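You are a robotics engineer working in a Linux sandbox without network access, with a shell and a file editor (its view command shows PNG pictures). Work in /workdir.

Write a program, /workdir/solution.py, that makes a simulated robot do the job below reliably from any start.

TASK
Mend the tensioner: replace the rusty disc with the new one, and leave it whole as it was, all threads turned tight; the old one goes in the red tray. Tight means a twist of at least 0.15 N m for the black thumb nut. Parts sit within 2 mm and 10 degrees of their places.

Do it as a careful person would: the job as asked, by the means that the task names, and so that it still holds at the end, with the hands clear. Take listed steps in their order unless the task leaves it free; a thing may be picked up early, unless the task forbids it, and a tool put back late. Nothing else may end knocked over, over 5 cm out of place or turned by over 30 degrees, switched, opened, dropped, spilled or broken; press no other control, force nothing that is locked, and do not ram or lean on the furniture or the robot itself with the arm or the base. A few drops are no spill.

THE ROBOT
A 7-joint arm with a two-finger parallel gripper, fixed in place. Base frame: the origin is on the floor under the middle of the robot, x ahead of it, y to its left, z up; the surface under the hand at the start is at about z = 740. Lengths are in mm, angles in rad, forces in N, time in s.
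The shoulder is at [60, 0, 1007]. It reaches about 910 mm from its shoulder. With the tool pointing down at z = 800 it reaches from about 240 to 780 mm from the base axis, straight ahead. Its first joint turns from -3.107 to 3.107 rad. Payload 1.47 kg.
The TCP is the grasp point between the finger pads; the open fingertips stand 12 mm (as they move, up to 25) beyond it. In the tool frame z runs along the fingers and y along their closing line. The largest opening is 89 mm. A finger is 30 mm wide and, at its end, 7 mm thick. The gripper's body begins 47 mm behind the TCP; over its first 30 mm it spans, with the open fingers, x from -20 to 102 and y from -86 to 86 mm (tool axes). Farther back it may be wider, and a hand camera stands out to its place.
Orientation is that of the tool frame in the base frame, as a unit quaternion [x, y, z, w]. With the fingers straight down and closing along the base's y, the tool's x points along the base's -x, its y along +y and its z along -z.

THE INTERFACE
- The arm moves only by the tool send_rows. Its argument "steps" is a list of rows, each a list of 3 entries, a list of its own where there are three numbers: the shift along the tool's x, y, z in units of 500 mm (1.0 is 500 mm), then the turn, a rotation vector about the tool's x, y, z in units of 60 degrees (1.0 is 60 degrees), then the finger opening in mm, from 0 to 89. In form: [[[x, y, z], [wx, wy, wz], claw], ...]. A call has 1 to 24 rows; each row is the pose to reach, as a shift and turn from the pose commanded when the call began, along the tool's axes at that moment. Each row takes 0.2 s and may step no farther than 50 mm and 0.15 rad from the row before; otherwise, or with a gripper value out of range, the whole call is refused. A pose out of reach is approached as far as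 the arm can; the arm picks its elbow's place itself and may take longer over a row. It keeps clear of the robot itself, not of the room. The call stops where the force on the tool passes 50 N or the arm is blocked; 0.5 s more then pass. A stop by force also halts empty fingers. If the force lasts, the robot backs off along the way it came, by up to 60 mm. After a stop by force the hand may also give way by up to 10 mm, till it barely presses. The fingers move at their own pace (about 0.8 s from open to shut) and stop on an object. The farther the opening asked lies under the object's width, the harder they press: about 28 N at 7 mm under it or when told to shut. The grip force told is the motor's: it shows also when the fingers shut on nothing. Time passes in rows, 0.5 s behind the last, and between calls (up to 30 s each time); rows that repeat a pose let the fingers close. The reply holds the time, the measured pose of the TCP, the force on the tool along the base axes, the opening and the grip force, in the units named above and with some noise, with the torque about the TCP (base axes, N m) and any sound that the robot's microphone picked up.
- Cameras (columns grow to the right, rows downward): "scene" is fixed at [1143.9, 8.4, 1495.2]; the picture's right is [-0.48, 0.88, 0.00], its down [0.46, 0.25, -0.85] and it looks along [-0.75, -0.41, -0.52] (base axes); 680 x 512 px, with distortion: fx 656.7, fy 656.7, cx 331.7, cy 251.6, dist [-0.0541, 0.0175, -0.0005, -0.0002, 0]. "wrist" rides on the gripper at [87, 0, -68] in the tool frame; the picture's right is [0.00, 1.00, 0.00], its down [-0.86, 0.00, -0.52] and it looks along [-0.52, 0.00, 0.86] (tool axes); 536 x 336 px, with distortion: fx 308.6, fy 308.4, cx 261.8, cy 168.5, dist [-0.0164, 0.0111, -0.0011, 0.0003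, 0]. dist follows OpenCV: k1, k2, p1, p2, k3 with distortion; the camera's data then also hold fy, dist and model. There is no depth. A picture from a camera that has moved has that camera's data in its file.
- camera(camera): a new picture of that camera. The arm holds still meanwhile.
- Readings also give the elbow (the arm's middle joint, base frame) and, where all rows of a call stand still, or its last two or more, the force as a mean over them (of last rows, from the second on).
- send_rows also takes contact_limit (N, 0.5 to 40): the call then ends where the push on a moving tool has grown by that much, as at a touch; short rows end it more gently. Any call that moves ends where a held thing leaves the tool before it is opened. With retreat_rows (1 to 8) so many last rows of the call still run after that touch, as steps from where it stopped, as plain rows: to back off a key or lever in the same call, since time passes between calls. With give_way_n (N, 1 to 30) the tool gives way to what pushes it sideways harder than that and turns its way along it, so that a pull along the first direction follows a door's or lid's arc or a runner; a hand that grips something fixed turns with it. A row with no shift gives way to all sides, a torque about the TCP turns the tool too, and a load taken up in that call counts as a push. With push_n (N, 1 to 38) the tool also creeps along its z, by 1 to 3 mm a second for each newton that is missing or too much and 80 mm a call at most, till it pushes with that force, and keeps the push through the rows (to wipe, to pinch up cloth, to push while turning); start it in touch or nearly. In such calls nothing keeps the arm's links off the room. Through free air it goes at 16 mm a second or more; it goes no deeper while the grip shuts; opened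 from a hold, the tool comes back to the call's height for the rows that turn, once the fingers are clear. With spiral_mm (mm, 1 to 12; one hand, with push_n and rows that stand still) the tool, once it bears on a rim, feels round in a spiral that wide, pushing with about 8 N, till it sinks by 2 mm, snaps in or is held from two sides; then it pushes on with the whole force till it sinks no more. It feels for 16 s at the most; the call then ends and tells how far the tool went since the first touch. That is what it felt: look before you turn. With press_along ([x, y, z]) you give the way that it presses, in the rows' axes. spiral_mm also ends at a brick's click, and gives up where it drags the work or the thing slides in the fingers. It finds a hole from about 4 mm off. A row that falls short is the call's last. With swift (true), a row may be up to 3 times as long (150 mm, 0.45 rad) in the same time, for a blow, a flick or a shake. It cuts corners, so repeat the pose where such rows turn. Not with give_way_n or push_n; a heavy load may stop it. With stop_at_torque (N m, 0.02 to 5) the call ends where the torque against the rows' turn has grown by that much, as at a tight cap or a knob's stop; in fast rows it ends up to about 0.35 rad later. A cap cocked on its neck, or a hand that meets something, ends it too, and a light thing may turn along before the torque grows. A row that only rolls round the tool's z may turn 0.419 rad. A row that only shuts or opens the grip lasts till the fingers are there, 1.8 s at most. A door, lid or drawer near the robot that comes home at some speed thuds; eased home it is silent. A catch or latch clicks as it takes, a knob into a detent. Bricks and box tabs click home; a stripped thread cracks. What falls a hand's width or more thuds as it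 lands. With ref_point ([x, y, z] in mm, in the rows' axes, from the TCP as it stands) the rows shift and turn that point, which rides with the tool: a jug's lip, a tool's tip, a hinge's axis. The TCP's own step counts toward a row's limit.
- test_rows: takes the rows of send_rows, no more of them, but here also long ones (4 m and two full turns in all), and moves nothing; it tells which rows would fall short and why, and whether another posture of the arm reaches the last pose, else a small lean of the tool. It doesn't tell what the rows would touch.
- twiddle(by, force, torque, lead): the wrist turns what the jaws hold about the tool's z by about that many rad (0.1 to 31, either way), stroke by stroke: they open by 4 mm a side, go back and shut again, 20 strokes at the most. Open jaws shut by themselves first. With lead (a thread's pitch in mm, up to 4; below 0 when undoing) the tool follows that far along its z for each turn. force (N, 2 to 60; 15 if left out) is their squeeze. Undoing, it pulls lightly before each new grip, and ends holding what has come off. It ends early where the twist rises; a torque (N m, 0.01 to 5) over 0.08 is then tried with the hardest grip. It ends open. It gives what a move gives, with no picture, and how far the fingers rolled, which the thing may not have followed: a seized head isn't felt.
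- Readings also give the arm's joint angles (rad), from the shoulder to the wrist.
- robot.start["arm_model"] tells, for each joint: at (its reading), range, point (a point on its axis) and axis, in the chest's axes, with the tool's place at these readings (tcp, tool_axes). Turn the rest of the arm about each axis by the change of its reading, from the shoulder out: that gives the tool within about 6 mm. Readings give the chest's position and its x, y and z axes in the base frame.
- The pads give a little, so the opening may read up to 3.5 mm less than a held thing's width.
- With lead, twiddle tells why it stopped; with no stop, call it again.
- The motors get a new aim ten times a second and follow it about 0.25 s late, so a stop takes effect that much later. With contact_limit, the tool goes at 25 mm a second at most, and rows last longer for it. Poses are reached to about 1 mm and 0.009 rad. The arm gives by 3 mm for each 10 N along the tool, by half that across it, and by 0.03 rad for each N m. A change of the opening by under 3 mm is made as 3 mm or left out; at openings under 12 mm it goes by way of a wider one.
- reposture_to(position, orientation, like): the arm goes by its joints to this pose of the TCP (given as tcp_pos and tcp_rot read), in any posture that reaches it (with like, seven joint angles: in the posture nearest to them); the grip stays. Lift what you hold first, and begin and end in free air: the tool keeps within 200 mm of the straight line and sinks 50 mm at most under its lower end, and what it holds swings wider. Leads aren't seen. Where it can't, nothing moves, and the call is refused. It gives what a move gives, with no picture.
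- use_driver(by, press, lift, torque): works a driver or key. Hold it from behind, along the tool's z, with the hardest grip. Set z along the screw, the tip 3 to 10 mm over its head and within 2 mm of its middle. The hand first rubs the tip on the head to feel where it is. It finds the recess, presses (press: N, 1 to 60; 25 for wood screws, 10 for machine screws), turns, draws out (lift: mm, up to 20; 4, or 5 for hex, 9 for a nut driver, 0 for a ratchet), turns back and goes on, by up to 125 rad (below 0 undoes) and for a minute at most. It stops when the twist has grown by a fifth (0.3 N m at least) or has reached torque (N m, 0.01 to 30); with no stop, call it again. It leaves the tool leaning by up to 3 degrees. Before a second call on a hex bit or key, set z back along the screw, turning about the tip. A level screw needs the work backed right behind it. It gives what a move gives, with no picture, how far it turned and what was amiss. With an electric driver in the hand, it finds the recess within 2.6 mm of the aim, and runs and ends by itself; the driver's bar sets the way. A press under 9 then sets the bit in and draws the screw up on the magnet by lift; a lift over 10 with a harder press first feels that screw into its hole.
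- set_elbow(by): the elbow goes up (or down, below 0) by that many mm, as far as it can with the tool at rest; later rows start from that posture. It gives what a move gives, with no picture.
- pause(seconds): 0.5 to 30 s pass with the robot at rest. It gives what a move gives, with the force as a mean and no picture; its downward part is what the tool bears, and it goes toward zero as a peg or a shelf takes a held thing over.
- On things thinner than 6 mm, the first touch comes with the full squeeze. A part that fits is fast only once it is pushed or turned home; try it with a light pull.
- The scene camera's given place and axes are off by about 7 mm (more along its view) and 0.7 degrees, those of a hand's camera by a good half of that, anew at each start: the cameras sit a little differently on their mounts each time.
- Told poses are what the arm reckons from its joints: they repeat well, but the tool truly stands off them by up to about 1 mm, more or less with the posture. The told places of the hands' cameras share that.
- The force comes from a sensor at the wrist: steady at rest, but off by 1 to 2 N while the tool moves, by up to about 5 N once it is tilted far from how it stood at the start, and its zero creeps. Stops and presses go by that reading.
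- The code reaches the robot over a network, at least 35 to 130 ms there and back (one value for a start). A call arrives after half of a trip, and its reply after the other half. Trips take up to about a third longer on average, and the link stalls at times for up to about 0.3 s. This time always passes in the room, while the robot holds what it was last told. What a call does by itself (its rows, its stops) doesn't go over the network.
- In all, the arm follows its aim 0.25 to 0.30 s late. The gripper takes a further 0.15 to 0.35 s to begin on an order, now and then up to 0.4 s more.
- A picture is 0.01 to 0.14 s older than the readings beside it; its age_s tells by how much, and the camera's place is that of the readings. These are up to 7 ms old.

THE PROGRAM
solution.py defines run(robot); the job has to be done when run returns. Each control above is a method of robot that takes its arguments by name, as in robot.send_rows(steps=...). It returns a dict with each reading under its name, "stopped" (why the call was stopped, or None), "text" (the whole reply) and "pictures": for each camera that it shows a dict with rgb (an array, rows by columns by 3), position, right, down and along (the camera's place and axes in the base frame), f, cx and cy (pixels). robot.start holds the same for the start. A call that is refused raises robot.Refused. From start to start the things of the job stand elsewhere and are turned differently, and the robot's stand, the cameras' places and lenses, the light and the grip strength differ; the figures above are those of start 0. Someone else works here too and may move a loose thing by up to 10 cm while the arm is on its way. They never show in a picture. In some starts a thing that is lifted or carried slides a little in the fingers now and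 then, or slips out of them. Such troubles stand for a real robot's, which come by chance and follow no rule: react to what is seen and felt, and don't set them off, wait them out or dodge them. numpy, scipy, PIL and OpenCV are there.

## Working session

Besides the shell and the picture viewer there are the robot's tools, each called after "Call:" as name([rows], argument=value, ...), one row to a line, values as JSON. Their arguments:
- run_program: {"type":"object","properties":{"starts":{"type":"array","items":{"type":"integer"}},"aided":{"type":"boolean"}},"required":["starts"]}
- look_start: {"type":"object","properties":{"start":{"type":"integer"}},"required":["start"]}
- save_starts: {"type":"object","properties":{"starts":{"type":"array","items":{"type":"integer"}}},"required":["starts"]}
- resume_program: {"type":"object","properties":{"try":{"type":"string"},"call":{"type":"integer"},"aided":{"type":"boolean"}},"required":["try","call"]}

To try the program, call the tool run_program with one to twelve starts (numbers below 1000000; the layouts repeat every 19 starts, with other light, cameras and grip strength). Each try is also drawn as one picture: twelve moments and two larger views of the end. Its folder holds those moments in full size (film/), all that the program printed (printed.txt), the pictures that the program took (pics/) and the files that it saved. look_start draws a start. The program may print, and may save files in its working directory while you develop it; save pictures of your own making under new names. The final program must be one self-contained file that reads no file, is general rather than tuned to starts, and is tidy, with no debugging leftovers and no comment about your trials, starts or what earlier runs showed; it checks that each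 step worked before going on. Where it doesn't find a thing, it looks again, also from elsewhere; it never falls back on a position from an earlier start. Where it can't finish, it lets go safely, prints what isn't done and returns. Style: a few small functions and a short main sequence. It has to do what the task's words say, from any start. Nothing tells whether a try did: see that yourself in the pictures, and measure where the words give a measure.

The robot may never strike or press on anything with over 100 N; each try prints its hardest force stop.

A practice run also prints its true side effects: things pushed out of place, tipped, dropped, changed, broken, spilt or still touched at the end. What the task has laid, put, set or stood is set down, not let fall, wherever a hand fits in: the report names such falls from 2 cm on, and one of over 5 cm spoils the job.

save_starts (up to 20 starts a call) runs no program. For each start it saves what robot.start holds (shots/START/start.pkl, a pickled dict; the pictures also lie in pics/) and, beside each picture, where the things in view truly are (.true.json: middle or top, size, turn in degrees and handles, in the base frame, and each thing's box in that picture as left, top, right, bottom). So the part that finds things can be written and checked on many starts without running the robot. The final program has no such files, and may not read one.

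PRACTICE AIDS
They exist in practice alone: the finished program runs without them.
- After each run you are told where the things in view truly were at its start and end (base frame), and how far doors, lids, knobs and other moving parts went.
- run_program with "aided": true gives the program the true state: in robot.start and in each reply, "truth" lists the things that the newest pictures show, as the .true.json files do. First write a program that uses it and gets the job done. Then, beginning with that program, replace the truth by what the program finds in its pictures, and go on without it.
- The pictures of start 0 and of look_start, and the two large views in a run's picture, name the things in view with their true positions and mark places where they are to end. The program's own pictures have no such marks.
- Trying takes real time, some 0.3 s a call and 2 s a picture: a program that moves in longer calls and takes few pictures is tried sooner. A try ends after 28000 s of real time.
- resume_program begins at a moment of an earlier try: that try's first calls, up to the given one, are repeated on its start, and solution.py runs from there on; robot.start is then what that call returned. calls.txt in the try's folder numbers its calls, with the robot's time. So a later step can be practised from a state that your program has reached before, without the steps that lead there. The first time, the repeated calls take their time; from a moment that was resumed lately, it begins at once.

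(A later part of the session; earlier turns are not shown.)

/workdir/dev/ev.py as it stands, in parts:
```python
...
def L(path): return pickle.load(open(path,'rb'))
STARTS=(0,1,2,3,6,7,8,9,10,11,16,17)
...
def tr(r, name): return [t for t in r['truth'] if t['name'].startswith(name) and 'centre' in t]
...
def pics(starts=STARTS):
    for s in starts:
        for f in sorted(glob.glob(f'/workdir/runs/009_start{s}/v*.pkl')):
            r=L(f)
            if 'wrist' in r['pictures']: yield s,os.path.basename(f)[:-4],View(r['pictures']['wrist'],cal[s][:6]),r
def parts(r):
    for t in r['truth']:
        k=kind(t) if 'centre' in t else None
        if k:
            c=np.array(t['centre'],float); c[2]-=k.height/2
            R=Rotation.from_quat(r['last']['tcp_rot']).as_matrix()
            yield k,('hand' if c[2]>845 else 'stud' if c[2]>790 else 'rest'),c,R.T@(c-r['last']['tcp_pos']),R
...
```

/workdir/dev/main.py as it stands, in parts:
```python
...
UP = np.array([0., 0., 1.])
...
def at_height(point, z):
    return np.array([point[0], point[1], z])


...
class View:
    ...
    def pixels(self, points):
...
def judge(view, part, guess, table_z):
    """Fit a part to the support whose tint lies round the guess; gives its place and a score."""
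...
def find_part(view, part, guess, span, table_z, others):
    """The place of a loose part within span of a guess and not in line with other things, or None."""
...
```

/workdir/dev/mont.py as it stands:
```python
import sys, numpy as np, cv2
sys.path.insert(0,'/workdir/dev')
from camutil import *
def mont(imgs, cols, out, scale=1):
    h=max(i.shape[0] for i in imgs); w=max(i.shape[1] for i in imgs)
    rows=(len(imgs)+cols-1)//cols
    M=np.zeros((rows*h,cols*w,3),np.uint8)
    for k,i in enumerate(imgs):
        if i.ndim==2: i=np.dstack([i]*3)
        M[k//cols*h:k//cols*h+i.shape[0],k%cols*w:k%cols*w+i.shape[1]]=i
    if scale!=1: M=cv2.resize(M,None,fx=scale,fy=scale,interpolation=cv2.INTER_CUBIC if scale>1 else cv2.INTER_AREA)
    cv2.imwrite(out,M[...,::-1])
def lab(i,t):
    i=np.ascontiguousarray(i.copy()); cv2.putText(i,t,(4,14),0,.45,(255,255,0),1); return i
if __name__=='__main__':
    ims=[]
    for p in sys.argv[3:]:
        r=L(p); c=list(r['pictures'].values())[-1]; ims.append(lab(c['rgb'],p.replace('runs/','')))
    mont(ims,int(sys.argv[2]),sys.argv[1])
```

```bash
cd /workdir; cat > dev/t_find.py <<'EOF'
from ev import *
import time
res={}
bad=[]
sts=[int(a) for a in sys.argv[1:]] or STARTS
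for s,tag,v,r in pics(sts):
    if not any(k in tag for k in ('survey','cal','stud','tray','newfar','newnear','repick','end','lost','overpark')): continue
    P=[(k,w,c) for k,w,c,_,_ in parts(r)]
    blk=tr(r,'green')
    st=None
    for k,w,c in P:
        if w=='stud': st=c.copy()
    if st is None and blk: st=np.array(blk[0]['centre'],float)
    others0=[] if st is None else [at_height(st,740+h) for h in range(30,102,12)]
    for k,w,c in P:
        if w!='rest': continue
        px=v.pixels(c+k.height/2*UP)
        if not(15<px[0]<521 and 15<px[1]<321): continue
        others=others0+[c2+k2.height/2*UP for k2,w2,c2 in P if w2=='rest' and k2 is not k]
        t=time.time()
        p=find_part(v,k,at_height(r['last']['tcp_pos'],c[2]),260,740,others)
        dt=time.time()-t
        dist=np.linalg.norm(c-v.origin)
        e=None if p is None else p-c
        ok='none' if p is None else 'ok' if np.linalg.norm(e)<5 else 'WRONG'
        res.setdefault((k.name,'far' if dist>260 else 'near'),[]).append((ok,e,dt))
        if ok!='ok':
            print(s,tag,k.name,ok,None if e is None else e.round(1),'dist',round(dist),'px',px.round(),'true score',round(judge(v,k,c,740)[1],2))
            bad.append((s,tag,k.name,px,None if p is None else v.pixels(p+k.height/2*UP)))
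for key,x in sorted(res.items()):
    e=np.array([a[1] for a in x if a[0]=='ok'])
    print(key,{o:sum(a[0]==o for a in x) for o in ('ok','none','WRONG')},'sd',e.std(0) if len(e) else '','max',np.abs(e).max(0) if len(e) else '','t',np.mean([a[2] for a in x]).round(2))
pickle.dump(bad,open('/tmp/bad_%s.pkl'%sts[0],'wb'))
EOF
cd dev; (timeout 560 python t_find.py 0 1 2 3 6 7 > /tmp/f1.txt 2>&1 &) ; timeout 560 python t_find.py 8 9 10 11 16 17 > /tmp/f2.txt 2>&1; sleep 20; cat /tmp/f1.txt /tmp/f2.txt
```

```text
0 v15_overpark cone spring none None dist 226 px [345.  92.] true score 0.7
0 v25_newfar cone spring WRONG [-10.9   9.1   0. ] dist 284 px [358. 220.] true score 0.63
0 v25_newfar rusty disc none None dist 440 px [508. 303.] true score 1.39
0 v26_newnear upper disc WRONG [-6.2 -0.6  0. ] dist 339 px [455. 314.] true score 1.23
0 v26_newnear cone spring WRONG [ 2.1 -4.7  0. ] dist 252 px [374. 262.] true score 0.42
0 v26_newnear thumb nut WRONG [-155.8   -8.1    0. ] dist 217 px [318. 223.] true score 0.86
0 v28_overstud upper disc none None dist 308 px [259. 250.] true score -0.5
0 v28_overstud brass washer none None dist 288 px [209. 223.] true score -1.34
0 v28_overstud rusty disc none None dist 350 px [349. 284.] true score -2.26
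1 v15_overpark cone spring WRONG [  84.4 -114.5    0. ] dist 242 px [336. 115.] true score 0.62
1 v25_newfar new disc WRONG [ -2.6  -0.8 -10. ] dist 225 px [261. 142.] true score 1.78
1 v28_overstud brass washer none None dist 296 px [207. 236.] true score -2.57
1 v42_repick thumb nut WRONG [-13.1  -7.4   0. ] dist 186 px [273. 188.] true score 0.28
2 v04_cal new disc none None dist 303 px [175. 248.] true score -0.33
2 v11_overpark new disc none None dist 353 px [335. 304.] true score -1.81
2 v25_newfar new disc WRONG [ -2.9  -2.7 -10. ] dist 223 px [261. 145.] true score 1.77
2 v25_newfar cone spring WRONG [12.2 68.4  0. ] dist 362 px [195. 317.] true score -0.55
2 v25_newfar thumb nut none None dist 342 px [152. 287.] true score -0.1
2 v28_overstud brass washer none None dist 294 px [197. 235.] true score -1.25
3 v07_overpark new disc none None dist 292 px [324. 254.] true score -1.45
3 v15_overpark cone spring none None dist 230 px [337.  99.] true score 0.6
3 v19_overpark thumb nut none None dist 263 px [516.  23.] true score -25.06
3 v28_overstud brass washer none None dist 291 px [216. 276.] true score -1.85
3 v30_repick upper disc WRONG [27.  -2.9  0. ] dist 154 px [232.  78.] true score -0.88
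3 v31_lost cone spring WRONG [ 117.5 -109.5    0. ] dist 247 px [414.  55.] true score 0.84
3 v32_lost thumb nut none None dist 269 px [505.  20.] true score 1.13
3 v34_end cone spring WRONG [ 155.  -117.8    0. ] dist 282 px [393.  44.] true score 0.53
6 v15_overpark cone spring none None dist 232 px [342. 106.] true score 0.6
6 v19_overpark thumb nut none None dist 267 px [520.  30.] true score -10.47
6 v25_newfar new disc WRONG [ -4.3  -3.2 -10. ] dist 214 px [264. 131.] true score 1.78
6 v25_newfar cone spring WRONG [5.2 5.7 0. ] dist 290 px [343. 225.] true score 0.36
6 v25_newfar rusty disc none None dist 425 px [506. 286.] true score 1.32
6 v26_newnear cone spring none None dist 257 px [357. 265.] true score -0.58
6 v26_newnear thumb nut WRONG [   4.8 -149.5    0. ] dist 222 px [308. 224.] true score 1.15
6 v28_overstud upper disc none None dist 310 px [244. 249.] true score -0.49
6 v30_repick rusty disc none None dist 237 px [203. 285.] true score -2.17
7 v25_newfar upper disc none None dist 404 px [473. 277.] true score 1.84
7 v25_newfar cone spring none None dist 318 px [404. 235.] true score 0.66
7 v26_newnear upper disc none None dist 382 px [503. 319.] true score 1.25
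7 v28_overstud upper disc none None dist 309 px [266. 247.] true score -0.38
7 v28_overstud brass washer none None dist 290 px [217. 222.] true score -2.12
7 v28_overstud cone spring WRONG [-11.9   0.    0. ] dist 280 px [159. 196.] true score 0.66
7 v30_repick rusty disc none None dist 232 px [190. 277.] true score -2.43
('brass washer', 'far') {'ok': 8, 'none': 5, 'WRONG': 0} sd [0.98 1.14 0.  ] max [3.2 2.2 0. ] t 0.25
('brass washer', 'near') {'ok': 19, 'none': 0, 'WRONG': 0} sd [0.61 0.65 0.  ] max [2.2 1.6 0. ] t 0.24
('cone spring', 'far') {'ok': 6, 'none': 1, 'WRONG': 5} sd [1.36 1.64 0.  ] max [2.7 3.3 0. ] t 1.39
('cone spring', 'near') {'ok': 23, 'none': 4, 'WRONG': 3} sd [0.73 1.17 0.  ] max [2.9 2.8 0. ] t 1.14
('new disc', 'far') {'ok': 27, 'none': 3, 'WRONG': 0} sd [1.1  0.85 0.  ] max [2.6 3.1 0. ] t 0.83
('new disc', 'near') {'ok': 19, 'none': 0, 'WRONG': 3} sd [0.31 0.71 0.  ] max [1.3 1.8 0. ] t 0.71
('rusty disc', 'far') {'ok': 30, 'none': 3, 'WRONG': 0} sd [0.97 1.26 0.  ] max [2.8 3.6 0. ] t 0.24
('rusty disc', 'near') {'ok': 8, 'none': 2, 'WRONG': 0} sd [0.88 0.88 0.  ] max [3.2 1.4 0. ] t 0.27
('thumb nut', 'far') {'ok': 16, 'none': 4, 'WRONG': 0} sd [1.09 1.02 0.  ] max [2.2 3.6 0. ] t 0.99
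('thumb nut', 'near') {'ok': 30, 'none': 0, 'WRONG': 3} sd [0.55 0.9  0.  ] max [1.8 2.4 0. ] t 0.82
('upper disc', 'far') {'ok': 6, 'none': 5, 'WRONG': 1} sd [1.29 0.64 0.  ] max [4.4 1.1 0. ] t 0.28
('upper disc', 'near') {'ok': 9, 'none': 0, 'WRONG': 1} sd [1.   0.51 0.  ] max [3.2 1.  0. ] t 0.23
8 v04_cal new disc none None dist 336 px [202. 298.] true score -0.97
8 v07_overpark new disc none None dist 351 px [351. 313.] true score -2.1
8 v28_overstud upper disc none None dist 306 px [256. 250.] true score -0.03
8 v28_overstud brass washer none None dist 286 px [208. 224.] true score -2.13
8 v30_repick cone spring WRONG [4.9 5.7 0. ] dist 183 px [492.  96.] true score 1.03
8 v31_lost cone spring WRONG [4.1 5.5 0. ] dist 244 px [421.  61.] true score 0.73
9 v11_overpark new disc none None dist 363 px [339. 317.] true score -1.79
9 v15_overpark cone spring none None dist 236 px [345. 121.] true score 0.57
9 v25_newfar new disc WRONG [ -2.   -2.8 -10. ] dist 222 px [264. 162.] true score 1.69
9 v28_overstud brass washer none None dist 291 px [208. 257.] true score -2.36
9 v31_lost cone spring none None dist 256 px [423.  97.] true score 0.6
9 v34_end cone spring none None dist 289 px [402.  81.] true score 0.44
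10 v07_overpark new disc none None dist 290 px [326. 256.] true score -1.55
10 v15_overpark cone spring none None dist 229 px [336.  98.] true score 0.57
11 v07_overpark new disc none None dist 285 px [297. 259.] true score -1.42
11 v25_newfar upper disc none None dist 388 px [314. 317.] true score 0.29
11 v25_newfar thumb nut none None dist 297 px [197. 242.] true score -0.15
11 v26_newnear thumb nut none None dist 266 px [187. 283.] true score -0.56
11 v28_overstud upper disc none None dist 311 px [241. 253.] true score -0.34
11 v28_overstud brass washer none None dist 289 px [196. 222.] true score 0.43
11 v28_overstud cone spring WRONG [  21.1 -118.1    0. ] dist 276 px [141. 187.] true score 0.69
16 v04_cal new disc none None dist 333 px [347. 297.] true score -2.32
16 v15_overpark cone spring none None dist 217 px [338.  80.] true score 0.68
16 v21_stud upper disc none None dist 248 px [62. 51.] true score 0.25
16 v25_newfar brass washer none None dist 385 px [371. 313.] true score -3.53
16 v25_newfar cone spring none None dist 348 px [333. 297.] true score -1.21
16 v26_newnear thumb nut none None dist 288 px [293. 320.] true score 0.15
16 v28_overstud upper disc none None dist 303 px [271. 254.] true score -0.01
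16 v28_overstud brass washer none None dist 284 px [219. 231.] true score -1.71
16 v30_repick cone spring none None dist 165 px [483.  17.] true score 0.21
17 v04_cal new disc none None dist 306 px [167. 248.] true score 0.97
17 v11_overpark new disc none None dist 361 px [323. 310.] true score -2.16
17 v25_newfar cone spring none None dist 369 px [191. 296.] true score -1.84
17 v26_newnear thumb nut none None dist 321 px [134. 309.] true score 0.84
17 v28_overstud upper disc none None dist 317 px [240. 247.] true score -0.2
('brass washer', 'far') {'ok': 5, 'none': 5, 'WRONG': 0} sd [1.12 1.31 0.  ] max [2.6 3.2 0. ] t 0.26
('brass washer', 'near') {'ok': 19, 'none': 0, 'WRONG': 0} sd [0.46 0.53 0.  ] max [1.  1.5 0. ] t 0.24
('cone spring', 'far') {'ok': 8, 'none': 3, 'WRONG': 1} sd [0.94 0.76 0.  ] max [2.2 1.6 0. ] t 1.44
('cone spring', 'near') {'ok': 15, 'none': 5, 'WRONG': 2} sd [0.74 0.9  0.  ] max [2.  1.7 0. ] t 1.26
('new disc', 'far') {'ok': 37, 'none': 8, 'WRONG': 0} sd [1.   0.83 0.  ] max [2.8 1.8 0. ] t 0.8
('new disc', 'near') {'ok': 20, 'none': 0, 'WRONG': 1} sd [0.95 0.76 0.  ] max [1.7 1.5 0. ] t 0.7
('rusty disc', 'far') {'ok': 12, 'none': 0, 'WRONG': 0} sd [0.64 0.88 0.  ] max [1.4 2.9 0. ] t 0.26
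('rusty disc', 'near') {'ok': 5, 'none': 0, 'WRONG': 0} sd [0.34 0.56 0.  ] max [0.6 1.  0. ] t 0.35
('thumb nut', 'far') {'ok': 18, 'none': 4, 'WRONG': 0} sd [1.08 0.77 0.  ] max [2.6 1.5 0. ] t 0.96
('thumb nut', 'near') {'ok': 17, 'none': 0, 'WRONG': 0} sd [0.87 0.82 0.  ] max [1.8 1.3 0. ] t 0.84
('upper disc', 'far') {'ok': 7, 'none': 5, 'WRONG': 0} sd [0.95 0.44 0.  ] max [1.9 2.2 0. ] t 0.3
('upper disc', 'near') {'ok': 11, 'none': 1, 'WRONG': 0} sd [1.06 0.55 0.  ] max [1.6 1.8 0. ] t 0.28
```

```bash
cd /workdir/dev; cat > t_bad.py <<'EOF'
from ev import *
bad=L('/tmp/bad_0.pkl')+L('/tmp/bad_8.pkl')
ims=[]
for s,tag,name,px,fp in bad:
    if not (name=='cone spring' or fp is not None): continue
    r=L(f'/workdir/runs/009_start{s}/{tag}.pkl'); im=np.pad(r['pictures']['wrist']['rgb'],((40,40),(40,40),(0,0)))
    def crop(p):
        x,y=np.clip(np.round(p).astype(int),0,[535,335]); return cv2.resize(im[y+10:y+70,x+10:x+70],None,fx=2,fy=2,interpolation=cv2.INTER_CUBIC)
    a=crop(px); b=crop(fp) if fp is not None else np.zeros_like(a)
    ims.append(lab(np.hstack([a,b]),f'{s} {tag[:9]} {name[:10]}'))
mont(ims,6,'/tmp/m.png')
print(len(ims))
EOF
python t_bad.py
```

```text
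33
```

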